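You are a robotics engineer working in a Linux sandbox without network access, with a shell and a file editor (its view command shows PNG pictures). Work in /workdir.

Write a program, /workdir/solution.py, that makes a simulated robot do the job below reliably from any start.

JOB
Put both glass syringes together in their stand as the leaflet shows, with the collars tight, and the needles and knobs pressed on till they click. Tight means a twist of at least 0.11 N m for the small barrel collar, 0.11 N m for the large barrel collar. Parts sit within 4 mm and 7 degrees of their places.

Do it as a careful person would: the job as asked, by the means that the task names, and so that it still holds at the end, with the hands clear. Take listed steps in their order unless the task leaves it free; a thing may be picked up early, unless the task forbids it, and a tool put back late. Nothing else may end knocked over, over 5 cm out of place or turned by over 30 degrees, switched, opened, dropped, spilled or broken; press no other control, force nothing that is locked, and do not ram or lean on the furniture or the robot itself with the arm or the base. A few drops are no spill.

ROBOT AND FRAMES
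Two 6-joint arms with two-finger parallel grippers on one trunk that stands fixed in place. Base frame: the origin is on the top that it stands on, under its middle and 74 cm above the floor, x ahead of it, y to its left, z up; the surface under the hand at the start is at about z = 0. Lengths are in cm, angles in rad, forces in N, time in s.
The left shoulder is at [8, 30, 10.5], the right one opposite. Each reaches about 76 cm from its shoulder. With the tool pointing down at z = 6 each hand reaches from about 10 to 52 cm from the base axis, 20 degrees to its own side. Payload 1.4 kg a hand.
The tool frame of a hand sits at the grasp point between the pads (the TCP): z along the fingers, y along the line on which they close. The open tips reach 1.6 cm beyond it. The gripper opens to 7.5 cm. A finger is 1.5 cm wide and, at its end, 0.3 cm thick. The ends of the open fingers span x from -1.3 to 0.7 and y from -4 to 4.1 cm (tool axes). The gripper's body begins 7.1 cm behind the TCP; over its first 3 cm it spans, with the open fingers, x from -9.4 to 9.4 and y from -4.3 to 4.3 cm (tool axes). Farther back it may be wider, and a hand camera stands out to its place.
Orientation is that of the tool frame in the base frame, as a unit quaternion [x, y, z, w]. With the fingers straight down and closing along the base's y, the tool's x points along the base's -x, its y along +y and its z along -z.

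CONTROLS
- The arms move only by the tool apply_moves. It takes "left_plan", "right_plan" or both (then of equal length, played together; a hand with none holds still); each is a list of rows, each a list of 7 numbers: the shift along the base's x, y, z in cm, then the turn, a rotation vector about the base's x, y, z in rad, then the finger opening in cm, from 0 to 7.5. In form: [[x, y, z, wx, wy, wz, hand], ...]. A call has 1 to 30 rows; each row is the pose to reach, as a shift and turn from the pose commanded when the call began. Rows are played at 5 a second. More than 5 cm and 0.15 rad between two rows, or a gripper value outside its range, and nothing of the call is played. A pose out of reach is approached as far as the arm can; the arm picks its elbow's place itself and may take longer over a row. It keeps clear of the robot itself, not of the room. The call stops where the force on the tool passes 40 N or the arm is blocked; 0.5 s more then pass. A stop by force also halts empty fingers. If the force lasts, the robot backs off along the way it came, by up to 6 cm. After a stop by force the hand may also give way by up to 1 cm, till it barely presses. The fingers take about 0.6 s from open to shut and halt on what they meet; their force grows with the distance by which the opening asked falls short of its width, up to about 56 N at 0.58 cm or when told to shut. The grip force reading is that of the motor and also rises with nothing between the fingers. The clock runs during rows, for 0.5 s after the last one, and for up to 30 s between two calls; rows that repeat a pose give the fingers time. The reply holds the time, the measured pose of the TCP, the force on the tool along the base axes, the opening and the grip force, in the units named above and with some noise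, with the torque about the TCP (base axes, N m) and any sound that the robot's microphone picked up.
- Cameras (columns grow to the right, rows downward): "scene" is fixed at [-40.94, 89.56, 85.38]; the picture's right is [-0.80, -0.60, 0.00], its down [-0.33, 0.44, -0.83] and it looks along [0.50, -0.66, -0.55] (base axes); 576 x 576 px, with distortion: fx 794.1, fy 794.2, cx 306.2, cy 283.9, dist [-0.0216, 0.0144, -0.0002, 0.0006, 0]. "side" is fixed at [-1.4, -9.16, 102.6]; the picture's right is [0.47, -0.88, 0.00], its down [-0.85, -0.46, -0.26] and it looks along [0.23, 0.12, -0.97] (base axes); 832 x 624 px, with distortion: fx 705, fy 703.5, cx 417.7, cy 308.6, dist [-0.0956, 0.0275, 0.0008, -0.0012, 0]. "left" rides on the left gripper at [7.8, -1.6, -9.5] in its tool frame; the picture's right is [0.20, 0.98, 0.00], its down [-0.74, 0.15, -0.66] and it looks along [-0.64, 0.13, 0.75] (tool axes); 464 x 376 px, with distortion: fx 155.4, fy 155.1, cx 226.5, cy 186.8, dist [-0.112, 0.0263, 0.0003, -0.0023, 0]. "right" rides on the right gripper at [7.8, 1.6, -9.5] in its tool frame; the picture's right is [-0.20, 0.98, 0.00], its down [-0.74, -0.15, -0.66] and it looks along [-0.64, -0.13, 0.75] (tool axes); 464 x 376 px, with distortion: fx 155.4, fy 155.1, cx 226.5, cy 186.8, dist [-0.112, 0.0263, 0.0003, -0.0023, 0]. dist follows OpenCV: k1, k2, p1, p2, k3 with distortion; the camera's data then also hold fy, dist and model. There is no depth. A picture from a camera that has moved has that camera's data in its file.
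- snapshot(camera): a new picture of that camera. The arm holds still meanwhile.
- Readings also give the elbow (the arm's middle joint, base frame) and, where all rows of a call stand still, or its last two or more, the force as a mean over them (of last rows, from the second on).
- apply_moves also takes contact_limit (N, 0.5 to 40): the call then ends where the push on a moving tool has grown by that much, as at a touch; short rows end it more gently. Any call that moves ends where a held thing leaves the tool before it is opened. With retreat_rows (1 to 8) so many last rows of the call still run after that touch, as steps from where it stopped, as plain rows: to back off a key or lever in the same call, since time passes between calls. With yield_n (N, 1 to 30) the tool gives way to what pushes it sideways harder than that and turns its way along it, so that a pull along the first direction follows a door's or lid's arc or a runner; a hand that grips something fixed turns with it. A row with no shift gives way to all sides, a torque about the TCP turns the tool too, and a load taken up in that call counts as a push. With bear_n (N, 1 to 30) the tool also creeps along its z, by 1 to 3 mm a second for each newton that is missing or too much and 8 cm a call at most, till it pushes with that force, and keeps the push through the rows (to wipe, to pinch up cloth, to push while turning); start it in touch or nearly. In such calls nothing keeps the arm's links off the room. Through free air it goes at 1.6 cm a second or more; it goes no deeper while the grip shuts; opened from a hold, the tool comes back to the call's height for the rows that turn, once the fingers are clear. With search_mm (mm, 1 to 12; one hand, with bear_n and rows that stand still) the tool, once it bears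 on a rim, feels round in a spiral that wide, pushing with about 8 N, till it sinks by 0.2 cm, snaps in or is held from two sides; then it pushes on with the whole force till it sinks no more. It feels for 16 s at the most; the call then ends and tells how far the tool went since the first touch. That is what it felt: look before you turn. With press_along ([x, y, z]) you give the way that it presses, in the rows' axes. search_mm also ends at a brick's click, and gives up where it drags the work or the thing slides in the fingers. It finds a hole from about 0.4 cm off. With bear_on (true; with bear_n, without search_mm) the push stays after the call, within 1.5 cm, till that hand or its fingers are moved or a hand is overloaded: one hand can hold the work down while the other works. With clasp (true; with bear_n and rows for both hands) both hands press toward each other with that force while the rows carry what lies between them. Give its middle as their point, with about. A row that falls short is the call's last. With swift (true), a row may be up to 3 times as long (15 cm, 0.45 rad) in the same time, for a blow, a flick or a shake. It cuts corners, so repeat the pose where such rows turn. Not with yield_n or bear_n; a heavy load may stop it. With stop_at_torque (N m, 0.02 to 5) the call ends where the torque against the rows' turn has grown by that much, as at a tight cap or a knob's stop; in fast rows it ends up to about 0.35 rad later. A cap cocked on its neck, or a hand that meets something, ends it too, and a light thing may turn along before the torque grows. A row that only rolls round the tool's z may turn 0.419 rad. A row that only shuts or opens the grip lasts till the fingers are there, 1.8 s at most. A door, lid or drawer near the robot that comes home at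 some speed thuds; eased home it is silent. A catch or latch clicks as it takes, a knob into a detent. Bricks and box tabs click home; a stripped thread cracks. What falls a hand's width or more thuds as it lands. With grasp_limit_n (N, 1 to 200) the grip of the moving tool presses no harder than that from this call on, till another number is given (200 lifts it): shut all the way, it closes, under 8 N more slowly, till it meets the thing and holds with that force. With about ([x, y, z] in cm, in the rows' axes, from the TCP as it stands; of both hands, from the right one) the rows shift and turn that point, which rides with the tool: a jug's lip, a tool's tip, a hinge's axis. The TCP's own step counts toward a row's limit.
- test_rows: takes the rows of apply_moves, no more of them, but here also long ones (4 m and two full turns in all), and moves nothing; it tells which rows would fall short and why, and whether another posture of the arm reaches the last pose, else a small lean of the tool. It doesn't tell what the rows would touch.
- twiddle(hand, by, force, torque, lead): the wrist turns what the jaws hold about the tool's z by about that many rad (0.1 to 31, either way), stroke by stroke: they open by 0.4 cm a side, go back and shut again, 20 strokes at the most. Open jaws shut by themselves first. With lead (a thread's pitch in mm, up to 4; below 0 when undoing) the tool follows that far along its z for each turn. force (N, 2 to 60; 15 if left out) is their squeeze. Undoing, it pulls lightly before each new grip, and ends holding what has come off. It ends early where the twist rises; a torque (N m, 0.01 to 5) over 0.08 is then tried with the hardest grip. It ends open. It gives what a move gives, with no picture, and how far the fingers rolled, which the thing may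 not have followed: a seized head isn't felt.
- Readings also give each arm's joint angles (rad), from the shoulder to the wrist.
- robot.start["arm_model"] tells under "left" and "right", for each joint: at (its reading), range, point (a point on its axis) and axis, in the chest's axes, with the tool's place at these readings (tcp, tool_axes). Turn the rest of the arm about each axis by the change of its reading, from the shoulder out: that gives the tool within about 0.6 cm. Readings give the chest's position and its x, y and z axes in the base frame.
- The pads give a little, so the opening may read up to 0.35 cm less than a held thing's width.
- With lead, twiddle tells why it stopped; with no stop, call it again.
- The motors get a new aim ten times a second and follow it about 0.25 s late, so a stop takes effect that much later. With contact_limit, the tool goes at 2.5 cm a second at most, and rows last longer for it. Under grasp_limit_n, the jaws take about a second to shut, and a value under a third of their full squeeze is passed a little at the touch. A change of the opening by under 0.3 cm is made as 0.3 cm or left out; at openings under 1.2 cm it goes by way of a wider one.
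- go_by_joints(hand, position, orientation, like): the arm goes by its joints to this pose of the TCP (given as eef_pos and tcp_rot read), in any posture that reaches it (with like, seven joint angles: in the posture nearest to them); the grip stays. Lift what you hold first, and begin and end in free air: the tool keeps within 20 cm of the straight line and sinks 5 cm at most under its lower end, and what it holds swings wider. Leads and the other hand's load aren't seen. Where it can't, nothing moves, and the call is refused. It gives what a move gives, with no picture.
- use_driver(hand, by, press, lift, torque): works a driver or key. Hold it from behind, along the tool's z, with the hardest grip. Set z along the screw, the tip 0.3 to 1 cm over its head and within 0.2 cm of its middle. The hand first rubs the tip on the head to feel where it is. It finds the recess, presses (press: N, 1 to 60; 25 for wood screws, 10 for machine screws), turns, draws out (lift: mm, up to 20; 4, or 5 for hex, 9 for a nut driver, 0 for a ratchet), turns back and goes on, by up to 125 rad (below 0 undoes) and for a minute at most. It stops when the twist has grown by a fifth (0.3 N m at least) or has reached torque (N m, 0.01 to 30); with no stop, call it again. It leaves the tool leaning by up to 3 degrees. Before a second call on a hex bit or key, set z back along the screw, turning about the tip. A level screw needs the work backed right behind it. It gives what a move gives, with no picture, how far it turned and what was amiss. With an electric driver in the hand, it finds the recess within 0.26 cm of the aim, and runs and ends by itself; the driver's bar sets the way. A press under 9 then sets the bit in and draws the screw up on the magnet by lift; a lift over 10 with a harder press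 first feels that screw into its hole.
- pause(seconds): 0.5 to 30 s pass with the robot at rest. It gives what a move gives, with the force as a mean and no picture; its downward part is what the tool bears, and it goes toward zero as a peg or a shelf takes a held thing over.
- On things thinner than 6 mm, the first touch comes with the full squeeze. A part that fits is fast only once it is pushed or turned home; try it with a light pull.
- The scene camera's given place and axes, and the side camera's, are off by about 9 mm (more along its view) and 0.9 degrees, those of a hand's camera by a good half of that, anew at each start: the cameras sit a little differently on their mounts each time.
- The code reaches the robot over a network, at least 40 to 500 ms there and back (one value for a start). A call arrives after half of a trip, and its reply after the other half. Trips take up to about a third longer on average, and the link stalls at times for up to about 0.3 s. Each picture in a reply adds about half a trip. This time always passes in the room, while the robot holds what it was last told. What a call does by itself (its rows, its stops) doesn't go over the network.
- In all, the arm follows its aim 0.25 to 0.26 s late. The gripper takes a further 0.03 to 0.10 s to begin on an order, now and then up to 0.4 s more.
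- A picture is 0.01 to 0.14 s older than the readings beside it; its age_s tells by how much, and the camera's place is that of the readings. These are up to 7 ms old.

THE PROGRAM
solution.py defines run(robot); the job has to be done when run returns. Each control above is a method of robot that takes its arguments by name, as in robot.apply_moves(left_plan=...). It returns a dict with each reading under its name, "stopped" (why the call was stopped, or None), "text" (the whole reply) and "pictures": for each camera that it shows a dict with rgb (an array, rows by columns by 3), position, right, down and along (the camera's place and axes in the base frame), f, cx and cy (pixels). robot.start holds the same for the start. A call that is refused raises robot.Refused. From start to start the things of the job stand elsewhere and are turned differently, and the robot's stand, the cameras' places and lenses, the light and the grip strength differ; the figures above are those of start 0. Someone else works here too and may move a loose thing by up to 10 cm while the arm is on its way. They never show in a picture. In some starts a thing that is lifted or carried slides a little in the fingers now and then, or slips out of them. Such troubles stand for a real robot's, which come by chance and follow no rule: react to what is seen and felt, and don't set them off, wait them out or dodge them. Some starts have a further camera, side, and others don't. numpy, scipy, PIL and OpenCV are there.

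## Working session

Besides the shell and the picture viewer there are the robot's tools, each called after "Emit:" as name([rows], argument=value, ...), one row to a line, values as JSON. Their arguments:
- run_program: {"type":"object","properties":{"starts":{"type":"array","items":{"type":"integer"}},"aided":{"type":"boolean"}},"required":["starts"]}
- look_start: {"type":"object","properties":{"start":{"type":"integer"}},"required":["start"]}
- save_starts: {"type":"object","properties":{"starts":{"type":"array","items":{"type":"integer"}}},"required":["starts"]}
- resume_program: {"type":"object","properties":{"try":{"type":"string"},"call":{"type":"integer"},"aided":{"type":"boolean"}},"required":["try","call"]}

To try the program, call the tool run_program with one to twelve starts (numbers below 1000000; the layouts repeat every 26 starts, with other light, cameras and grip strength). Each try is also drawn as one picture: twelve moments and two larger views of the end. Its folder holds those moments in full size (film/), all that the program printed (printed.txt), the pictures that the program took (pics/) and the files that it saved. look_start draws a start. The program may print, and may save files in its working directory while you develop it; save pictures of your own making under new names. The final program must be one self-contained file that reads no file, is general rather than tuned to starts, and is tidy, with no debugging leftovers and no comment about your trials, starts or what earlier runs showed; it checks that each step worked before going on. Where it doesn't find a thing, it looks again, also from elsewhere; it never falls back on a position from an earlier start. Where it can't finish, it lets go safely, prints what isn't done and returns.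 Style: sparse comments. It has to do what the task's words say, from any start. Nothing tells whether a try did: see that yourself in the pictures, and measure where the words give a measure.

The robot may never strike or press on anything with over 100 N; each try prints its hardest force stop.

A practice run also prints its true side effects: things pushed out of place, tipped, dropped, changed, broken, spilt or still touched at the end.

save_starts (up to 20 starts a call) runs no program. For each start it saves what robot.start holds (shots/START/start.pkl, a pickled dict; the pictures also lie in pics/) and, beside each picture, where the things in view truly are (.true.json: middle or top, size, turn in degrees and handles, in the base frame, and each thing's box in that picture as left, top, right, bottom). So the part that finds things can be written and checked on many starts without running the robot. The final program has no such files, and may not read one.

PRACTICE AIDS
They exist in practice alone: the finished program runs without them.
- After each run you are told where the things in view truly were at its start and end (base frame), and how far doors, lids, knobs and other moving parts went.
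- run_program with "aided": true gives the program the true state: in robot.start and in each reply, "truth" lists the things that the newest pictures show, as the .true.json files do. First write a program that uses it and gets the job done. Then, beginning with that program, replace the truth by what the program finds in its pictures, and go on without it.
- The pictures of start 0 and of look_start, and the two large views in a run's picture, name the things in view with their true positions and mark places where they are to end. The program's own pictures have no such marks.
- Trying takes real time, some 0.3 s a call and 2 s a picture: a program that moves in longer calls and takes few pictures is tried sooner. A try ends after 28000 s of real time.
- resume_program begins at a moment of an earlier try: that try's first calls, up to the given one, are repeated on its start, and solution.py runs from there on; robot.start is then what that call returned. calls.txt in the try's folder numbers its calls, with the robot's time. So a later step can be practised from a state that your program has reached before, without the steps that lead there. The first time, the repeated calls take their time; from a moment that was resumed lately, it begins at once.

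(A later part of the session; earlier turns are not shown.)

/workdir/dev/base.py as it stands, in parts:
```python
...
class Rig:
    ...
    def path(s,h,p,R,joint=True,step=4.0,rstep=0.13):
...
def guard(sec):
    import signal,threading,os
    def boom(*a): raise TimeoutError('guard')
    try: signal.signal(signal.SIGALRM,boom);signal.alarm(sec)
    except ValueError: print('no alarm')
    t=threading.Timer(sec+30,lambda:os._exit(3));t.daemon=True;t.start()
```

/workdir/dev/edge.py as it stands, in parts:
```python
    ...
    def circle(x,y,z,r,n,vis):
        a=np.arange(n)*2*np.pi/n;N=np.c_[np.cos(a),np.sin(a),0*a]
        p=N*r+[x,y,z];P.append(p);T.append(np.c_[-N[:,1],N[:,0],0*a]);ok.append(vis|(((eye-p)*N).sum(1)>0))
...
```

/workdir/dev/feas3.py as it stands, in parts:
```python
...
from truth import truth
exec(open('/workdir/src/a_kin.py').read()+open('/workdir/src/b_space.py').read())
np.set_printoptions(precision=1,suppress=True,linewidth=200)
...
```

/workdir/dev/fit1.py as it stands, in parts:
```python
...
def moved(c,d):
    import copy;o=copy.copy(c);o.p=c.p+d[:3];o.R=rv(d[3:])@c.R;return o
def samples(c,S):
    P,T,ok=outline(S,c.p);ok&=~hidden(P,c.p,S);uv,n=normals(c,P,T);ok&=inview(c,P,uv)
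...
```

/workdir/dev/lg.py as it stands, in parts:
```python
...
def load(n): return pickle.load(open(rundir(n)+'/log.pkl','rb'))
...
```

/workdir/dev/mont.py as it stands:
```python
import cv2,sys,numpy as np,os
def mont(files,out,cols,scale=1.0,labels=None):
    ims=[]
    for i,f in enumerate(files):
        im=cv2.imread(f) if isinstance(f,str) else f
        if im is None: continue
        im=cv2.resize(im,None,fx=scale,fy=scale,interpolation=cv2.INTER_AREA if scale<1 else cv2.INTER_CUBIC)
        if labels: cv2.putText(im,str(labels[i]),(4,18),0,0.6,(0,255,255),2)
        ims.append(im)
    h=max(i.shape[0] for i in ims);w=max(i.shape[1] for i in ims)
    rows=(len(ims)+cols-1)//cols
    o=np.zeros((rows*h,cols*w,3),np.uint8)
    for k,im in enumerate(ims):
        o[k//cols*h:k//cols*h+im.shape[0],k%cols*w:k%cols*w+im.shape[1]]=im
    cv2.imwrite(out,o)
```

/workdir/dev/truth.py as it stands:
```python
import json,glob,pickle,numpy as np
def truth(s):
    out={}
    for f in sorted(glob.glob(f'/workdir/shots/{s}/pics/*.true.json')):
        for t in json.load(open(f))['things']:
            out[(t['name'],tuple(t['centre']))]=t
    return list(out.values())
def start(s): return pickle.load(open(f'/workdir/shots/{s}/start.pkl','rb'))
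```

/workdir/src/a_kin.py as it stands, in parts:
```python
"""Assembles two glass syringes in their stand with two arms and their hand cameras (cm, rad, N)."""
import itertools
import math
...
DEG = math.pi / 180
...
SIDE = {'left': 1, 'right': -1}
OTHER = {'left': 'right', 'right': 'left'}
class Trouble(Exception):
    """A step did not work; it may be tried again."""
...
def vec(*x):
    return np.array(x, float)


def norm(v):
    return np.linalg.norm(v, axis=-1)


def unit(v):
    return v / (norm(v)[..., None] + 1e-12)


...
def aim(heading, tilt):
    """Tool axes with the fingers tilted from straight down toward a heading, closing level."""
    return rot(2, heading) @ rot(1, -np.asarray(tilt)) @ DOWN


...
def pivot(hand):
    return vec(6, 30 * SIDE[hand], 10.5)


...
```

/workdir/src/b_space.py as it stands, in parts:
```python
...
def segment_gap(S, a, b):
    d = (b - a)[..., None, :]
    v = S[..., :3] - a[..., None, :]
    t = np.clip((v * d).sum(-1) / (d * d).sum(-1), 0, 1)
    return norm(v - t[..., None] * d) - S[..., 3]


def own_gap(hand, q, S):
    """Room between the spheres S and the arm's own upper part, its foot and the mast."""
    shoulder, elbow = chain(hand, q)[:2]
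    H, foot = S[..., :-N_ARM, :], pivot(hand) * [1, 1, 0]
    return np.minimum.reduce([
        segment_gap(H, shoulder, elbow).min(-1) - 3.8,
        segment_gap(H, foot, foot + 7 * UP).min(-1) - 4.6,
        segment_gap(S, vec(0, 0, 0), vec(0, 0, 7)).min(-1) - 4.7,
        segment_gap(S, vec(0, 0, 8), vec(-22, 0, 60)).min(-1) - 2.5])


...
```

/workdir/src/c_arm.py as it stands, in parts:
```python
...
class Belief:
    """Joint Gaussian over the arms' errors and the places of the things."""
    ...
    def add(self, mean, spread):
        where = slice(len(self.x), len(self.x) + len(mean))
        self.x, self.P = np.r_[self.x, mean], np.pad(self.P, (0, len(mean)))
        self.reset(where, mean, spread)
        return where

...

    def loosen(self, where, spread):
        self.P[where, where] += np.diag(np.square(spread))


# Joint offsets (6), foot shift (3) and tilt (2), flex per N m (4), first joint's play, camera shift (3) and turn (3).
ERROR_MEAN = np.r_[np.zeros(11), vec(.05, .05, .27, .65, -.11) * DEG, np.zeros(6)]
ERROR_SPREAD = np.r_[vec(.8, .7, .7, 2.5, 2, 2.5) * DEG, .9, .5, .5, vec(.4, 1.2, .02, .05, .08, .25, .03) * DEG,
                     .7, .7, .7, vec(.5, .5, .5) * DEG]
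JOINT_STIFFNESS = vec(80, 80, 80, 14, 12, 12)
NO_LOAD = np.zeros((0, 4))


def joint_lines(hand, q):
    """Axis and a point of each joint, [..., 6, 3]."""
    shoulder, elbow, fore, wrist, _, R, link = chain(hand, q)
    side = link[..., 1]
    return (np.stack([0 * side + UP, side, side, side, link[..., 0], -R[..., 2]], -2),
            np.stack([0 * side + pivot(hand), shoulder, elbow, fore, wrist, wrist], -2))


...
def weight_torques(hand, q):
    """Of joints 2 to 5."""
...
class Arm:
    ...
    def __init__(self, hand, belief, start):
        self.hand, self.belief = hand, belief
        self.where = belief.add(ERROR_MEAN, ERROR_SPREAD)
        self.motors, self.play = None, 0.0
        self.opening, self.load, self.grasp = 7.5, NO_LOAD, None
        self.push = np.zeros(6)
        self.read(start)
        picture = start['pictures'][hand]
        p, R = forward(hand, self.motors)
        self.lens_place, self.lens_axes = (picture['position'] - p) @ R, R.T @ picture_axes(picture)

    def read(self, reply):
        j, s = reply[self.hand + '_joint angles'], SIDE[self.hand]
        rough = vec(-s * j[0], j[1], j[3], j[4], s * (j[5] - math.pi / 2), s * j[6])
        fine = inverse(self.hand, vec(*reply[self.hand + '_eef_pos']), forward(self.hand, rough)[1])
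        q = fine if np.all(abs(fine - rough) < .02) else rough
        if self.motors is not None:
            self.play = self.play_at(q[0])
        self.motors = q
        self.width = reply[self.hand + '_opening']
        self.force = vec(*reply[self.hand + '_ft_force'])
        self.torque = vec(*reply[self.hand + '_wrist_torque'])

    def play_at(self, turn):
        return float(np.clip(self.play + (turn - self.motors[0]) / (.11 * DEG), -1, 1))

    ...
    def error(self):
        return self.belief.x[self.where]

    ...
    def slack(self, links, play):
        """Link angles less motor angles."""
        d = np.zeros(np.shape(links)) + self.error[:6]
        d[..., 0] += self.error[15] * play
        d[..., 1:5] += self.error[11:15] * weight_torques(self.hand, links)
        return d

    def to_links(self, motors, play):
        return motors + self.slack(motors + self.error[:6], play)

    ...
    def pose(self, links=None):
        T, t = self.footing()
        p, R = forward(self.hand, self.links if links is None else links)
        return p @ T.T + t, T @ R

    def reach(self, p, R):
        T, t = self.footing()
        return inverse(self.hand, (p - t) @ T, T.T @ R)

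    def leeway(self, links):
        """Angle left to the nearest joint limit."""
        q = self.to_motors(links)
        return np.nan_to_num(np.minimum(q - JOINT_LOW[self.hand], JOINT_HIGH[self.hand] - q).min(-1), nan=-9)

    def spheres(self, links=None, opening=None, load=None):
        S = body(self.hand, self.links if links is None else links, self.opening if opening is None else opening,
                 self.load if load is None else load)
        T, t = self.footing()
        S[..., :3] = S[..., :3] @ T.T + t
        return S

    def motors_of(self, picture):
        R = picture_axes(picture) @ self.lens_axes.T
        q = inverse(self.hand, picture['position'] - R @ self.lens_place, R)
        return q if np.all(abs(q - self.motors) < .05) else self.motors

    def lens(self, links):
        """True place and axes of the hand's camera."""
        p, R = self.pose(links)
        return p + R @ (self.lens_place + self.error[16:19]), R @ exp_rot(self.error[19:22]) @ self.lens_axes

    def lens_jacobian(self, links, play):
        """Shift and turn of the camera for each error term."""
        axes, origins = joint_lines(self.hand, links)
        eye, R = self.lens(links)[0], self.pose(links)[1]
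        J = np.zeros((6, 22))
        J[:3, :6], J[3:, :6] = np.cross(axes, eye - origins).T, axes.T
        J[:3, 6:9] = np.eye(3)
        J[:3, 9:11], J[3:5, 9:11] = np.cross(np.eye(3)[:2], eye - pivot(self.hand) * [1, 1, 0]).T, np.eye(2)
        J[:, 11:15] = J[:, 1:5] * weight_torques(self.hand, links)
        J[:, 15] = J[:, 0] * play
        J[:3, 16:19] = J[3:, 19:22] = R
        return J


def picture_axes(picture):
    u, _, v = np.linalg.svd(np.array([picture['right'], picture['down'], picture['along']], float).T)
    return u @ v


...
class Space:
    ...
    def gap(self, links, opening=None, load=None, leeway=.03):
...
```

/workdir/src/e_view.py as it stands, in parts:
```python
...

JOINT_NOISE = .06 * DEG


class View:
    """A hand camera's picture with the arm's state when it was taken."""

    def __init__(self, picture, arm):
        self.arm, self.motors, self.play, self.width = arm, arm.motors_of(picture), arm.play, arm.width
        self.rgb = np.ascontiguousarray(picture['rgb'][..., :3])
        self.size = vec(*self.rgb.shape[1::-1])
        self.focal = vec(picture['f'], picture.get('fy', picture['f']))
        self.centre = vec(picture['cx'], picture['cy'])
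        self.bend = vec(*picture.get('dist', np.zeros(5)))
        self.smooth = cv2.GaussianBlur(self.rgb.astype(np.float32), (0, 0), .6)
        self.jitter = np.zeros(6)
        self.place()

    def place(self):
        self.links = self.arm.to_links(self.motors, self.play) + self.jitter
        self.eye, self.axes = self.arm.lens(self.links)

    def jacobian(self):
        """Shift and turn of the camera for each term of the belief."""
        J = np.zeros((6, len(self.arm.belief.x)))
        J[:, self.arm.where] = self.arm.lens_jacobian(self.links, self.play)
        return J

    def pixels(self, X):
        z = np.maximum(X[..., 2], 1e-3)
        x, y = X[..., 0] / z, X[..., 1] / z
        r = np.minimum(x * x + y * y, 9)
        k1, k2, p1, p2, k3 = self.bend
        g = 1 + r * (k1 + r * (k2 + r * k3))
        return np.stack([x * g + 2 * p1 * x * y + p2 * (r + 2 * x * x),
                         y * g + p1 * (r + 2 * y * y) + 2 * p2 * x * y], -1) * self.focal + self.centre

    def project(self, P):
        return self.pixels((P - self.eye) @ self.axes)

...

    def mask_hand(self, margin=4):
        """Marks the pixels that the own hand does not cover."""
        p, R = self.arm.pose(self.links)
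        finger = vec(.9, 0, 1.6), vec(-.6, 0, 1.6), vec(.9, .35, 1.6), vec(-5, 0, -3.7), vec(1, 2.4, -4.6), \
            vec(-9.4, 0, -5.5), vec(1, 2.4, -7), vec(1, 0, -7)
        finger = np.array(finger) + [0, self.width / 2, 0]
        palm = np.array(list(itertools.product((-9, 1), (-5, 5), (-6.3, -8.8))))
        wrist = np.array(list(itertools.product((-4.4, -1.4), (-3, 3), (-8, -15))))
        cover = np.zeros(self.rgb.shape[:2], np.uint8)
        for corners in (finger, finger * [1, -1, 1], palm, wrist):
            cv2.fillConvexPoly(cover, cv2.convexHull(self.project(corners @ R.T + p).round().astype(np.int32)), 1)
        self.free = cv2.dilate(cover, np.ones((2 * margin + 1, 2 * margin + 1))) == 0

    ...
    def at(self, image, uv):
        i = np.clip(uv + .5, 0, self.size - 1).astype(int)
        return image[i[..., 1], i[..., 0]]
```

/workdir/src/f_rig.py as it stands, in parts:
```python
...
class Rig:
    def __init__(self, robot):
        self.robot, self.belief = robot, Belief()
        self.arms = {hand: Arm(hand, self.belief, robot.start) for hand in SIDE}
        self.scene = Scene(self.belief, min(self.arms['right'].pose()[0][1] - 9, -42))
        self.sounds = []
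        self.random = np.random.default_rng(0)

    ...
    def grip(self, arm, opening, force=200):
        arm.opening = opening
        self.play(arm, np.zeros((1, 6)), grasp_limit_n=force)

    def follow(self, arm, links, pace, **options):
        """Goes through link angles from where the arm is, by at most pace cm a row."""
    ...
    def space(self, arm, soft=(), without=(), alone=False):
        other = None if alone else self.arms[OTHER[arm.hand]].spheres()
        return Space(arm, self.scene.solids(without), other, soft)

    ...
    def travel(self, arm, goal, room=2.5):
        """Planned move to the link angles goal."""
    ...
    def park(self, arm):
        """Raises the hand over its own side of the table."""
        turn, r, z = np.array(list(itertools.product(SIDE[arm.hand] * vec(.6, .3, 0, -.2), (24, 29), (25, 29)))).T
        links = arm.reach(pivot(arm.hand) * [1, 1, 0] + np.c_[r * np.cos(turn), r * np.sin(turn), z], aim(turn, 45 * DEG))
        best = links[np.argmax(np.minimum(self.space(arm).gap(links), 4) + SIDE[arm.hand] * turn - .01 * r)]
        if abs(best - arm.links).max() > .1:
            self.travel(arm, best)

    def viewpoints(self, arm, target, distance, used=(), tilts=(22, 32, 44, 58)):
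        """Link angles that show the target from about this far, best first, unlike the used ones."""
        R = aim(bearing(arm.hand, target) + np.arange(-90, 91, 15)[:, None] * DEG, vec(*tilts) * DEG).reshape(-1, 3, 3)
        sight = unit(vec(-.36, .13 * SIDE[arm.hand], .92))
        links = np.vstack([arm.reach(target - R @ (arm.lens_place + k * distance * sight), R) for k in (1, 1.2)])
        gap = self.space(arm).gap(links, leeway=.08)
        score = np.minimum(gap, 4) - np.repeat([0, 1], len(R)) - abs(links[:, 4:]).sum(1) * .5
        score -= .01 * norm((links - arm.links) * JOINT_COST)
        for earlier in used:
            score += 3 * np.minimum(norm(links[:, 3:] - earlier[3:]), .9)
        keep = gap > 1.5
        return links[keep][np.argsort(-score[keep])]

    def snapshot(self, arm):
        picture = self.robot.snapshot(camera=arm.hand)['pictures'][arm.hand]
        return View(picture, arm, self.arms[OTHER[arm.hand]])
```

```bash
cd /workdir; python3 - <<'E'
import re
s=open('src/c_arm.py').read()
s=s.replace('''    def loosen(self, where, spread):
        self.P[where, where] += np.diag(np.square(spread))
''','''    def loosen(self, where, spread):
        spread = np.asarray(spread, float)
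        self.P[where, where] += np.diag(spread ** 2) if spread.ndim == 1 else spread @ spread.T

    def fade(self, where, keep, spread):
        self.x[where] *= keep
        self.P[where, :] *= keep
        self.P[:, where] *= keep
        self.loosen(where, spread * math.sqrt(1 - keep ** 2))

    def save(self):
        return self.x.copy(), self.P.copy()

    def restore(self, saved):
        self.x, self.P = saved[0].copy(), saved[1].copy()
''')
s=s.replace('''JOINT_STIFFNESS =''','''JITTER = np.full(6, .06 * DEG)
JOINT_STIFFNESS =''')
s=s.replace('''        self.where = belief.add(ERROR_MEAN, ERROR_SPREAD)
''','''        self.where, self.jitter = belief.add(ERROR_MEAN, ERROR_SPREAD), belief.add(np.zeros(6), JITTER)
''')
s=s.replace('''            self.play = self.play_at(q[0])
''','''            self.play = self.play_at(q[0])
            self.belief.fade(self.jitter, math.exp(-math.sqrt(norm(q - self.motors))), JITTER)
''')
s=s.replace("d = np.zeros(np.shape(links)) + self.error[:6]","d = np.zeros(np.shape(links)) + self.error[:6] + self.belief.x[self.jitter]")
a=s.index('    def lens_jacobian');b=s.index('def picture_axes')
s=s[:a]+'''    def frame(self):
        return self.pose()

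    def jacobian(self, point, links=None, play=None, lens=False):
        """Shift of a point riding on the tool or on its camera, and its turn, for each term of the belief."""
        links, play = (self.links, self.play) if links is None else (links, play)
        axes, origins = joint_lines(self.hand, links)
        full = np.zeros((6, len(self.belief.x)))
        J = full[:, self.where]
        J[:, :6] = full[:, self.jitter] = np.c_[np.cross(axes, point - origins), axes].T
        J[:3, 6:9] = np.eye(3)
        J[:3, 9:11], J[3:5, 9:11] = np.cross(np.eye(3)[:2], point - pivot(self.hand) * [1, 1, 0]).T, np.eye(2)
        J[:, 11:15] = J[:, 1:5] * weight_torques(self.hand, links)
        J[:, 15] = J[:, 0] * play
        if lens:
            J[:, 16:] = about(np.kron(np.eye(2), self.pose(links)[1]), point - self.lens(links)[0])
        return full


def about(J, lever):
    """The same shifts and turns, told of a point that lies lever away."""
    return np.vstack([J[:3] + np.cross(J[3:].T, lever).T, J[3:]])


'''+s[b:]
open('src/c_arm.py','w').write(s)

s=open('src/e_view.py').read()
s=s.replace('''    def __init__(self, picture, arm):
        self.arm, self.motors, self.play, self.width = arm, arm.motors_of(picture), arm.play, arm.width
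''','''    def __init__(self, picture, arm, other):
        self.arm, self.motors, self.play, self.width = arm, arm.motors_of(picture), arm.play, arm.width
        self.other = other, other.motors, other.width
''')
s=s.replace('''        self.jitter = np.zeros(6)
        self.place()
''','''        self.place()
        self.mask_robot()
''').replace(" + self.jitter\n","\n").replace("JOINT_NOISE = .06 * DEG\n\n\n","")
a=s.index('    def jacobian');b=s.index('    def pixels')
s=s[:a]+'''    def jacobian(self, point):
        return self.arm.jacobian(point, self.links, self.play, lens=True)

'''+s[b:]
a=s.index('    def mask_hand');b=s.index('    def at(')
s=s[:a]+'''    def mask_robot(self):
        """Draws how far each pixel is free of the robot."""
        other, motors, width = self.other
        S = np.vstack([other.spheres(other.to_links(motors, 0), width, NO_LOAD), self.arm.spheres(self.links)[-13:]])
        ray, far = unit(S[:, :3] - self.eye), norm(S[:, :3] - self.eye)
        u = unit(np.cross(ray, self.axes[:, 0]))
        a = np.linspace(0, 2 * math.pi, 12)[:, None, None]
        rims = self.project(S[:, :3] + (S[:, 3:] + .4) * (np.cos(a) * u + np.sin(a) * np.cross(ray, u)))
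        self.depth = np.full(self.rgb.shape[:2], 1e3, np.float32)
        for i in np.argsort(-far):
            if ray[i] @ self.axes[:, 2] > .35:
                cv2.fillConvexPoly(self.depth, cv2.convexHull(rims[:, i].clip(-900, 1400).astype(np.int32)), far[i] - S[i, 3])
        p, R = self.arm.pose(self.links)
        cover = np.zeros(self.rgb.shape[:2], np.uint8)
        finger = FINGER_HULL + [0, self.width / 2, 0]
        for corners in (finger, finger * [1, -1, 1], PALM_HULL, WRIST_HULL):
            cv2.fillConvexPoly(cover, cv2.convexHull(self.project(corners @ R.T + p).round().astype(np.int32)), 1)
        self.depth[cv2.dilate(cover, np.ones((7, 7))) > 0] = 0

    def sees(self, P, border=4):
        """Whether the points lie in the free part of the picture, and their pixels."""
        X = (P - self.eye) @ self.axes
        uv, far = self.pixels(X), norm(X)
        inside = (X[..., 2] > .42 * far) & np.all((uv > border) & (uv < self.size - 1 - border), -1)
        return inside & (self.at(self.depth, uv) > far), uv

'''+s[b:]
s=s.replace('class View:','''FINGER_HULL = np.array([(.9, 0, 1.6), (-.6, 0, 1.6), (.9, .35, 1.6), (-5, 0, -3.7), (1, 2.4, -4.6), (-9.4, 0, -5.5),
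                        (1, 2.4, -7), (1, 0, -7)])
PALM_HULL = np.array(list(itertools.product((-9, 1), (-4.6, 4.6), (-6.3, -8.8))))
WRIST_HULL = np.array(list(itertools.product((-4.4, -1.4), (-3, 3), (-8, -15))))


class View:''')
open('src/e_view.py','w').write(s)

s=open('src/f_rig.py').read()
a=s.index('    def viewpoints');b=s.index('    def snapshot')
s=s[:a]+'''    def lookout(self, arm, cells, wanted, earlier):
        """Link angles whose picture adds most to what the earlier views show of the table."""
        u, n = self.random.uniform, 1500
        turn, r = -SIDE[arm.hand] * u(-.9, 1.6, n), u(20, 46, n)
        links = arm.reach(pivot(arm.hand) * [1, 1, 0] + np.c_[r * np.cos(turn), r * np.sin(turn), u(15, 24, n)],
                          aim(turn + u(-1.3, 1.3, n), u(8, 30, n) * DEG))
        links = links[arm.leeway(links) > .06][:400]
        links = links[self.space(arm).gap(links) > 2.5]
        if not len(links):
            raise Trouble('no free place to look from')

        def worth(view):
            return view.sees(cells, 12)[0] * np.minimum(1, (33 / norm(cells - view.eye)) ** 2)

        shown = [(worth(view), unit(cells - view.eye)) for view in earlier]
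        wanted = wanted * np.exp(-sum(w for w, _ in shown))
        probe, gains = copy.copy(self.blank[arm.hand]), []
        for q in links:
            probe.eye, probe.axes = arm.lens(q)
            new, rays = worth(probe), unit(cells - probe.eye)
            for w, old in shown:
                new *= 1 - .8 * w * np.exp(-(norm(rays - old) / .4) ** 2)
            gains.append(wanted @ (1 - np.exp(-new)))
        return links[np.argmax(gains)]

'''+s[b:]
s=s.replace('''        self.sounds = []
''','''        self.blank = {hand: View(robot.start['pictures'][hand], arm, self.arms[OTHER[hand]]) for hand, arm in self.arms.items()}
        self.sounds = []
''')
open('src/f_rig.py','w').write(s)
s=open('src/a_kin.py').read().replace('import itertools','import copy\nimport itertools');open('src/a_kin.py','w').write(s)
E
cat > dev/survey2.py <<'E'
import sys,pickle,time; sys.path.insert(0,'/workdir/dev')
from base import guard
for f in('a_kin','b_space','c_arm','e_view','f_rig'): exec(open('/workdir/src/%s.py'%f).read())
class Scene:
    def __init__(s,b,wall): s.wall=wall
    def solids(s,without=()): return {'table':np.array([box(30,0,-20,0,200,200)]),'things':np.array([box(43,0,0,12,23,80),box(12,0,0,12,12,19)]),'walls':np.array([box(0,s.wall-50,0,200,200,50),box(103,0,0,200,50,200),box(95,0,0,16,50,200)])}
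out=[];_i=View.__init__
def init(s,picture,arm,other):
    out.append(dict(picture=picture,hand=arm.hand,motors=arm.motors,play=arm.play,width=arm.width,other=(other.motors,other.play,other.width)));_i(s,picture,arm,other)
View.__init__=init
def run(robot):
    guard(900);del out[:];g=Rig(robot);t0=time.time();V=[]
    for arm in g.arms.values():
        g.follow(arm,arm.links-np.linspace(.1,1,10)[:,None]*vec(0,.45,0,0,0,0),3);g.park(arm)
    cells=np.array(list(itertools.product(np.arange(2,60,2.5),np.arange(-60,56,2.5),[0])))
    for h,arm in g.arms.items():
        g.snapshot(arm)
        for op in(7.5,4,7.5,2,0,7.5):
            g.grip(arm,op,10);g.travel(arm,g.lookout(arm,cells,1+0*cells[:,0],V));V.append(g.snapshot(arm))
        g.park(arm)
    pickle.dump((robot.start,out),open('survey.pkl','wb'));print(len(out),'%.0f'%(time.time()-t0))
E
cp dev/survey2.py solution.py; timeout 100 python3 dev/mock.py solution.py 0 2 10| tail
```

```text
16 2
start 0 calls 30 rows 261 2.0s
16 2
start 2 calls 30 rows 277 2.2s
16 2
start 10 calls 30 rows 242 1.9s
```

```bash
cd /workdir; python3 - <<'E'
s=open('src/b_space.py').read()
s=s.replace('''        segment_gap(S, vec(0, 0, 0), vec(0, 0, 7))''','''        segment_gap(S, foot * [1, -1, 1], foot * [1, -1, 1] + 11 * UP).min(-1) - 4.6,
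        segment_gap(S, vec(0, 0, 0), vec(0, 0, 7))''').replace("its foot and the mast","the feet and the mast")
open('src/b_space.py','w').write(s)
E
timeout 100 python3 dev/mock.py solution.py 0 | tail -1
```

```text
start 0 calls 30 rows 261 2.1s
```

Emit:
run_program(starts=[26,28,35,36,44,46,49,30], aided=true)

```text
start 26: the program ran to its end; ended at 105 s after 44 calls; force stops 0; side effects: none; picture: runs/018_start26/film.png
truly, at the start (base frame, cm): syringe stand middle [11.4, 13.0, 5.9], turned 177.0 degrees; small syringe barrel middle [34.7, 39.1, 4.1], turned -74.0 degrees; small syringe plunger middle [34.0, -9.6, 5.2], turned -103.0 degrees; large syringe barrel middle [37.5, 29.5, 4.7], turned -74.0 degrees; large syringe plunger middle [31.8, -19.3, 5.8], turned -103.0 degrees; capped syringe needle middle [24.4, 30.2, 3.8], turned -113.0 degrees; small barrel collar middle [20.7, -11.4, 0.7], turned -62.0 degrees; thumb knob middle [41.0, -13.3, 0.8], turned 22.0 degrees; capped syringe needle middle [22.0, 24.7, 3.8], turned -113.0 degrees; large barrel collar middle [13.5, -8.1, 0.7], turned -57.0 degrees; thumb knob middle [30.1, -27.3, 0.8], turned -23.0 degrees; barrel block middle [36.1, 34.3, 1.7], turned -74.0 degrees; needle block middle [23.2, 27.5, 2.2], turned -113.0 degrees; plunger block middle [32.9, -14.5, 0.8], turned -103.0 degrees; leaflet middle [56.1, -2.0, 13.3], turned -90.0 degrees
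truly, at the end (base frame, cm): syringe stand middle [11.4, 13.0, 5.9], turned 177.0 degrees; small syringe barrel middle [34.7, 39.1, 4.1], turned -74.0 degrees; small syringe plunger middle [34.0, -9.6, 5.2], turned -103.0 degrees; large syringe barrel middle [37.5, 29.5, 4.7], turned -74.0 degrees; large syringe plunger middle [31.8, -19.3, 5.8], turned -103.0 degrees; capped syringe needle middle [24.4, 30.2, 3.8], turned -113.0 degrees; small barrel collar middle [20.7, -11.4, 0.7], turned -62.0 degrees; thumb knob middle [41.0, -13.3, 0.8], turned 22.0 degrees; capped syringe needle middle [22.0, 24.7, 3.8], turned -113.0 degrees; large barrel collar middle [13.5, -8.1, 0.7], turned -57.0 degrees; thumb knob middle [30.1, -27.3, 0.8], turned -23.0 degrees; barrel block middle [36.1, 34.3, 1.7], turned -74.0 degrees; needle block middle [23.2, 27.5, 2.2], turned -113.0 degrees; plunger block middle [32.9, -14.5, 0.8], turned -103.0 degrees; leaflet middle [56.1, -2.0, 13.3], turned -90.0 degrees
16 71

start 28: the program ran to its end; ended at 98 s after 44 calls; force stops 0; side effects: none; picture: runs/018_start28/film.png
truly, at the start (base frame, cm): syringe stand middle [18.6, -9.1, 5.9], turned 179.0 degrees; small syringe barrel middle [37.0, 3.1, 4.1], turned -98.0 degrees; small syringe plunger middle [43.5, -30.1, 5.2], turned -78.0 degrees; large syringe barrel middle [35.7, -6.8, 4.7], turned -98.0 degrees; large syringe plunger middle [45.5, -39.9, 5.8], turned -78.0 degrees; capped syringe needle middle [19.2, 10.0, 3.8], turned -74.0 degrees; small barrel collar middle [27.3, -21.3, 0.7], turned -71.0 degrees; thumb knob middle [35.2, -44.0, 0.8], turned -72.0 degrees; capped syringe needle middle [20.8, 4.2, 3.8], turned -74.0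 degrees; large barrel collar middle [18.6, -35.1, 0.7], turned -85.0 degrees; thumb knob middle [35.8, -18.6, 0.8], turned 179.0 degrees; needle block middle [20.0, 7.1, 2.2], turned -74.0 degrees; barrel block middle [36.3, -1.8, 1.7], turned -98.0 degrees; plunger block middle [44.5, -35.0, 0.8], turned -78.0 degrees
truly, at the end (base frame, cm): syringe stand middle [18.6, -9.1, 5.9], turned 179.0 degrees; small syringe barrel middle [37.0, 3.1, 4.1], turned -98.0 degrees; small syringe plunger middle [43.5, -30.1, 5.2], turned -78.0 degrees; large syringe barrel middle [35.7, -6.8, 4.7], turned -98.0 degrees; large syringe plunger middle [45.5, -39.9, 5.8], turned -78.0 degrees; capped syringe needle middle [19.2, 10.0, 3.8], turned -74.0 degrees; small barrel collar middle [27.3, -21.3, 0.7], turned -71.0 degrees; thumb knob middle [35.2, -44.0, 0.8], turned -72.0 degrees; capped syringe needle middle [20.8, 4.2, 3.8], turned -74.0 degrees; large barrel collar middle [18.6, -35.1, 0.7], turned -85.0 degrees; thumb knob middle [35.8, -18.6, 0.8], turned 179.0 degrees; plunger block middle [44.5, -35.0, 0.8], turned -78.0 degrees; capped suture tube middle [7.0, 70.1, 3.9], turned -90.0 degrees; needle block middle [20.0, 7.1, 2.2], turned -74.0 degrees
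16 66

start 35: the program ran to its end; ended at 90 s after 44 calls; force stops 0; side effects: none; picture: runs/018_start35/film.png
truly, at the start (base frame, cm): syringe stand middle [39.4, 13.6, 5.9], turned -65.0 degrees; small syringe barrel middle [42.3, 41.0, 4.1], turned -69.0 degrees; small syringe plunger middle [38.3, -8.8, 5.2], turned -97.0 degrees; large syringe barrel middle [45.8, 31.6, 4.7], turned -69.0 degrees; large syringe plunger middle [37.0, -18.8, 5.8], turned -97.0 degrees; capped syringe needle middle [25.3, 29.5, 3.8], turned -84.0 degrees; small barrel collar middle [25.6, -1.1, 0.7], turned -89.0 degrees; thumb knob middle [50.9, -17.4, 0.8], turned 121.0 degrees; capped syringe needle middle [25.9, 23.5, 3.8], turned -84.0 degrees; large barrel collar middle [19.3, -3.5, 0.7], turned -51.0 degrees; thumb knob middle [21.6, 7.1, 0.8], turned 151.0 degrees; barrel block middle [44.0, 36.3, 1.7], turned -69.0 degrees; needle block middle [25.6, 26.5, 2.2], turned -84.0 degrees; plunger block middle [37.6, -13.8, 0.8], turned -97.0 degrees; leaflet middle [62.3, 17.5, 13.3], turned -87.0 degrees
truly, at the end (base frame, cm): syringe stand middle [39.4, 13.6, 5.9], turned -65.0 degrees; small syringe barrel middle [42.3, 41.0, 4.1], turned -69.0 degrees; small syringe plunger middle [38.3, -8.8, 5.2], turned -97.0 degrees; large syringe barrel middle [45.8, 31.6, 4.7], turned -69.0 degrees; large syringe plunger middle [37.0, -18.8, 5.8], turned -97.0 degrees; capped syringe needle middle [25.3, 29.5, 3.8], turned -84.0 degrees; small barrel collar middle [25.6, -1.1, 0.7], turned -89.0 degrees; thumb knob middle [50.9, -17.4, 0.8], turned 121.0 degrees; capped syringe needle middle [25.9, 23.5, 3.8], turned -84.0 degrees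; large barrel collar middle [19.3, -3.5, 0.7], turned -51.0 degrees; thumb knob middle [21.6, 7.1, 0.8], turned 151.0 degrees; needle block middle [25.6, 26.5, 2.2], turned -84.0 degrees; barrel block middle [44.0, 36.3, 1.7], turned -69.0 degrees; plunger block middle [37.6, -13.8, 0.8], turned -97.0 degrees
16 62

start 36: the program ran to its end; ended at 91 s after 44 calls; force stops 0; side effects: none; picture: runs/018_start36/film.png
truly, at the start (base frame, cm): syringe stand middle [37.5, 15.7, 5.9], turned -82.0 degrees; small syringe barrel middle [45.2, 46.5, 4.1], turned -78.0 degrees; small syringe plunger middle [44.5, -4.2, 5.2], turned -84.0 degrees; large syringe barrel middle [47.3, 36.7, 4.7], turned -78.0 degrees; large syringe plunger middle [45.6, -14.1, 5.8], turned -84.0 degrees; capped syringe needle middle [32.0, 43.9, 3.8], turned -58.0 degrees; small barrel collar middle [23.5, 12.1, 0.7], turned -124.0 degrees; thumb knob middle [22.1, 19.4, 0.8], turned 112.0 degrees; capped syringe needle middle [35.2, 38.8, 3.8], turned -58.0 degrees; large barrel collar middle [32.6, -7.8, 0.7], turned -94.0 degrees; thumb knob middle [54.0, -21.5, 0.8], turned 11.0 degrees; needle block middle [33.6, 41.4, 2.2], turned -58.0 degrees; plunger block middle [45.1, -9.1, 0.8], turned -84.0 degrees; barrel block middle [46.2, 41.6, 1.7], turned -78.0 degrees
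truly, at the end (base frame, cm): syringe stand middle [37.5, 15.7, 5.9], turned -82.0 degrees; small syringe barrel middle [45.2, 46.5, 4.1], turned -78.0 degrees; small syringe plunger middle [44.5, -4.2, 5.2], turned -84.0 degrees; large syringe barrel middle [47.3, 36.7, 4.7], turned -78.0 degrees; large syringe plunger middle [45.6, -14.1, 5.8], turned -84.0 degrees; capped syringe needle middle [32.0, 43.9, 3.8], turned -58.0 degrees; small barrel collar middle [23.5, 12.1, 0.7], turned -124.0 degrees; thumb knob middle [22.1, 19.4, 0.8], turned 112.0 degrees; capped syringe needle middle [35.2, 38.8, 3.8], turned -58.0 degrees; large barrel collar middle [32.6, -7.8, 0.7], turned -94.0 degrees; thumb knob middle [54.0, -21.5, 0.8], turned 11.0 degrees; needle block middle [33.6, 41.4, 2.2], turned -58.0 degrees; barrel block middle [46.2, 41.6, 1.7], turned -78.0 degrees; plunger block middle [45.1, -9.1, 0.8], turned -84.0 degrees
16 58

start 44: the program ran to its end; ended at 87 s after 44 calls; force stops 0; side effects: none; picture: runs/018_start44/film.png
truly, at the start (base frame, cm): syringe stand middle [35.3, 6.3, 5.9], turned -96.0 degrees; small syringe barrel middle [36.2, 32.3, 4.1], turned -63.0 degrees; small syringe plunger middle [43.4, -13.3, 5.2], turned -90.0 degrees; large syringe barrel middle [40.7, 23.3, 4.7], turned -63.0 degrees; large syringe plunger middle [43.3, -23.3, 5.8], turned -90.0 degrees; capped syringe needle middle [27.7, 28.3, 3.8], turned -90.0 degrees; small barrel collar middle [15.0, 0.7, 0.7], turned -62.0 degrees; thumb knob middle [44.7, -3.6, 0.8], turned 102.0 degrees; capped syringe needle middle [27.7, 22.3, 3.8], turned -90.0 degrees; large barrel collar middle [24.4, -3.0, 0.7], turned -66.0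 degrees; thumb knob middle [20.0, -8.9, 0.8], turned 109.0 degrees; barrel block middle [38.5, 27.8, 1.7], turned -63.0 degrees; needle block middle [27.7, 25.3, 2.2], turned -90.0 degrees; plunger block middle [43.3, -18.3, 0.8], turned -90.0 degrees; leaflet middle [58.8, 10.2, 13.3], turned -92.0 degrees
truly, at the end (base frame, cm): syringe stand middle [37.9, 4.8, 5.9], turned -94.0 degrees; small syringe barrel middle [36.2, 32.3, 4.1], turned -63.0 degrees; small syringe plunger middle [43.4, -13.3, 5.2], turned -90.0 degrees; large syringe barrel middle [40.7, 23.3, 4.7], turned -63.0 degrees; large syringe plunger middle [43.3, -23.3, 5.8], turned -90.0 degrees; capped syringe needle middle [27.7, 28.3, 3.8], turned -90.0 degrees; small barrel collar middle [15.0, 0.7, 0.7], turned -62.0 degrees; thumb knob middle [44.7, -3.6, 0.8], turned 102.0 degrees; capped syringe needle middle [27.7, 22.3, 3.8], turned -90.0 degrees; large barrel collar middle [24.4, -3.0, 0.7], turned -66.0 degrees; thumb knob middle [20.0, -8.9, 0.8], turned 109.0 degrees; needle block middle [27.7, 25.3, 2.2], turned -90.0 degrees; plunger block middle [43.3, -18.3, 0.8], turned -90.0 degrees; barrel block middle [38.5, 27.8, 1.7], turned -63.0 degrees
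16 61

start 46: the program ran to its end; ended at 89 s after 44 calls; force stops 0; side effects: none; picture: runs/018_start46/film.png
truly, at the start (base frame, cm): syringe stand middle [36.0, -12.3, 5.9], turned 119.0 degrees; small syringe barrel middle [35.2, 14.8, 4.1], turned -63.0 degrees; small syringe plunger middle [41.0, -35.6, 5.2], turned -116.0 degrees; large syringe barrel middle [39.8, 5.9, 4.7], turned -63.0 degrees; large syringe plunger middle [36.6, -44.6, 5.8], turned -116.0 degrees; capped syringe needle middle [16.0, 6.5, 3.8], turned -122.0 degrees; small barrel collar middle [20.0, -22.8, 0.7], turned -70.0 degrees; thumb knob middle [20.5, -54.5, 0.8], turned -153.0 degrees; capped syringe needle middle [12.9, 1.3, 3.8], turned -122.0 degrees; large barrel collar middle [28.7, -40.5, 0.7], turned -91.0 degrees; thumb knob middle [50.4, -40.4, 0.8], turned 70.0 degrees; barrel block middle [37.5, 10.4, 1.7], turned -63.0 degrees; plunger block middle [38.8, -40.1, 0.8], turned -116.0 degrees; needle block middle [14.4, 3.9, 2.2], turned -122.0 degrees
truly, at the end (base frame, cm): syringe stand middle [36.0, -12.3, 5.9], turned 119.0 degrees; small syringe barrel middle [35.2, 14.8, 4.1], turned -63.0 degrees; small syringe plunger middle [41.0, -35.6, 5.2], turned -116.0 degrees; large syringe barrel middle [39.8, 5.9, 4.7], turned -63.0 degrees; large syringe plunger middle [36.6, -44.6, 5.8], turned -116.0 degrees; capped syringe needle middle [16.0, 6.5, 3.8], turned -122.0 degrees; small barrel collar middle [20.0, -22.8, 0.7], turned -70.0 degrees; thumb knob middle [20.5, -54.5, 0.8], turned -153.0 degrees; capped syringe needle middle [12.9, 1.3, 3.8], turned -122.0 degrees; large barrel collar middle [28.7, -40.5,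 0.7], turned -91.0 degrees; thumb knob middle [50.4, -40.4, 0.8], turned 70.0 degrees; plunger block middle [38.8, -40.1, 0.8], turned -116.0 degrees; barrel block middle [37.5, 10.4, 1.7], turned -63.0 degrees
16 58

start 49: the program ran to its end; ended at 91 s after 44 calls; force stops 0; side effects: none; picture: runs/018_start49/film.png
truly, at the start (base frame, cm): syringe stand middle [27.8, 5.6, 5.9], turned 93.0 degrees; small syringe barrel middle [39.0, 28.5, 4.1], turned -81.0 degrees; small syringe plunger middle [34.6, -11.9, 5.2], turned -117.0 degrees; large syringe barrel middle [40.5, 18.6, 4.7], turned -81.0 degrees; large syringe plunger middle [30.1, -20.8, 5.8], turned -117.0 degrees; capped syringe needle middle [27.9, 29.2, 3.8], turned -99.0 degrees; small barrel collar middle [22.8, -14.0, 0.7], turned -88.0 degrees; thumb knob middle [38.1, 9.7, 0.8], turned -49.0 degrees; capped syringe needle middle [26.9, 23.2, 3.8], turned -99.0 degrees; large barrel collar middle [17.5, -8.7, 0.7], turned -101.0 degrees; thumb knob middle [39.2, -2.8, 0.8], turned 47.0 degrees; barrel block middle [39.8, 23.6, 1.7], turned -81.0 degrees; needle block middle [27.4, 26.2, 2.2], turned -99.0 degrees; plunger block middle [32.3, -16.3, 0.8], turned -117.0 degrees; leaflet middle [56.1, 9.7, 13.3], turned -89.0 degrees
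truly, at the end (base frame, cm): syringe stand middle [27.8, 5.6, 5.9], turned 93.0 degrees; small syringe barrel middle [39.0, 28.5, 4.1], turned -81.0 degrees; small syringe plunger middle [34.6, -11.9, 5.2], turned -117.0 degrees; large syringe barrel middle [40.5, 18.6, 4.7], turned -81.0 degrees; large syringe plunger middle [30.1, -20.8, 5.8], turned -117.0 degrees; capped syringe needle middle [27.9, 29.2, 3.8], turned -99.0 degrees; small barrel collar middle [22.8, -14.0, 0.7], turned -88.0 degrees; thumb knob middle [38.1, 9.7, 0.8], turned -49.0 degrees; capped syringe needle middle [26.9, 23.2, 3.8], turned -99.0 degrees; large barrel collar middle [17.5, -8.7, 0.7], turned -101.0 degrees; thumb knob middle [39.2, -2.8, 0.8], turned 47.0 degrees; plunger block middle [32.3, -16.3, 0.8], turned -117.0 degrees; needle block middle [27.4, 26.2, 2.2], turned -99.0 degrees; barrel block middle [39.8, 23.6, 1.7], turned -81.0 degrees
16 57

start 30: the program ran to its end; ended at 88 s after 44 calls; force stops 0; side effects: none; picture: runs/018_start30/film.png
truly, at the start (base frame, cm): syringe stand middle [28.5, -1.9, 5.9], turned 164.0 degrees; small syringe barrel middle [40.6, 21.0, 4.1], turned -82.0 degrees; small syringe plunger middle [37.0, -16.5, 5.2], turned -84.0 degrees; large syringe barrel middle [42.0, 11.0, 4.7], turned -82.0 degrees; large syringe plunger middle [38.1, -26.4, 5.8], turned -84.0 degrees; capped syringe needle middle [23.0, 24.3, 3.8], turned -80.0 degrees; small barrel collar middle [26.0, -14.6, 0.7], turned -74.0 degrees; thumb knob middle [22.1, -46.8, 0.8], turned -51.0 degrees; capped syringe needle middle [24.0, 18.4, 3.8], turned -80.0 degrees; large barrel collar middle [26.5, -27.2, 0.7], turned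 -63.0 degrees; thumb knob middle [30.0, -20.8, 0.8], turned 32.0 degrees; plunger block middle [37.6, -21.4, 0.8], turned -84.0 degrees; barrel block middle [41.3, 16.0, 1.7], turned -82.0 degrees; needle block middle [23.5, 21.3, 2.2], turned -80.0 degrees; leaflet middle [61.9, -3.4, 13.3], turned -90.0 degrees
truly, at the end (base frame, cm): syringe stand middle [28.5, -1.9, 5.9], turned 164.0 degrees; small syringe barrel middle [40.6, 21.0, 4.1], turned -82.0 degrees; small syringe plunger middle [37.0, -16.5, 5.2], turned -84.0 degrees; large syringe barrel middle [42.0, 11.0, 4.7], turned -82.0 degrees; large syringe plunger middle [38.1, -26.4, 5.8], turned -84.0 degrees; capped syringe needle middle [23.0, 24.3, 3.8], turned -80.0 degrees; small barrel collar middle [26.0, -14.6, 0.7], turned -74.0 degrees; thumb knob middle [22.1, -46.8, 0.8], turned -51.0 degrees; capped syringe needle middle [24.0, 18.4, 3.8], turned -80.0 degrees; large barrel collar middle [26.5, -27.2, 0.7], turned -63.0 degrees; thumb knob middle [30.0, -20.8, 0.8], turned 32.0 degrees; plunger block middle [37.6, -21.4, 0.8], turned -84.0 degrees; needle block middle [23.5, 21.3, 2.2], turned -80.0 degrees; barrel block middle [41.3, 16.0, 1.7], turned -82.0 degrees; leaflet middle [61.9, -3.4, 13.3], turned -90.0 degrees
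16 58
```

```bash
cd /workdir; cat > dev/lib.py <<'E'
import sys,pickle,time,glob,os;sys.path.insert(0,'/workdir/dev')
for f in sorted(glob.glob('/workdir/src/*.py')): exec(compile(open(f).read(),f,'exec'))
from mont import mont
from truth import truth
np.set_printoptions(precision=2,suppress=True,linewidth=200)
def remake(arms,v):
    a,o=arms[v['hand']],arms[OTHER[v['hand']]];a.motors,a.play,a.width=v['motors'],v['play'],v['width'];o.motors,o.play,o.width=v['other']
    return View(v['picture'],a,o)
def load_survey(run):
    start,V=pickle.load(open('/workdir/runs/%s/survey.pkl'%run,'rb'));b=Belief();arms={h:Arm(h,b,start) for h in SIDE}
    return b,arms,[remake(arms,v) for v in V],start
def show(v,P=(),sc=2,gam=.8,col=(0,0,255),im=None):
    if im is None: im=cv2.resize((255*(v.rgb[...,::-1]/255.)**gam).astype(np.uint8),None,fx=sc,fy=sc,interpolation=cv2.INTER_CUBIC)
    if len(P):
      for u in v.project(np.array(P)):
        if abs(u).max()<2000: cv2.circle(im,tuple(np.round(((u+.5)*sc-.5)*8).astype(int).tolist()),6,col,-1,cv2.LINE_AA,3)
    return im
E
cat > dev/t2.py <<'E'
from lib import *
b,arms,V,start=load_survey('018_start26');ims=[]
for v in V:
    im=show(v,sc=1);e=cv2.morphologyEx((v.depth<500).astype(np.uint8),cv2.MORPH_GRADIENT,np.ones((2,2)));im[e>0]=(0,0,255);ims.append(im[::-1,::-1])
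mont(ims,'/workdir/v/a.png',4,1)
E
cd dev; python3 t2.py
```

```text
(no output)
```

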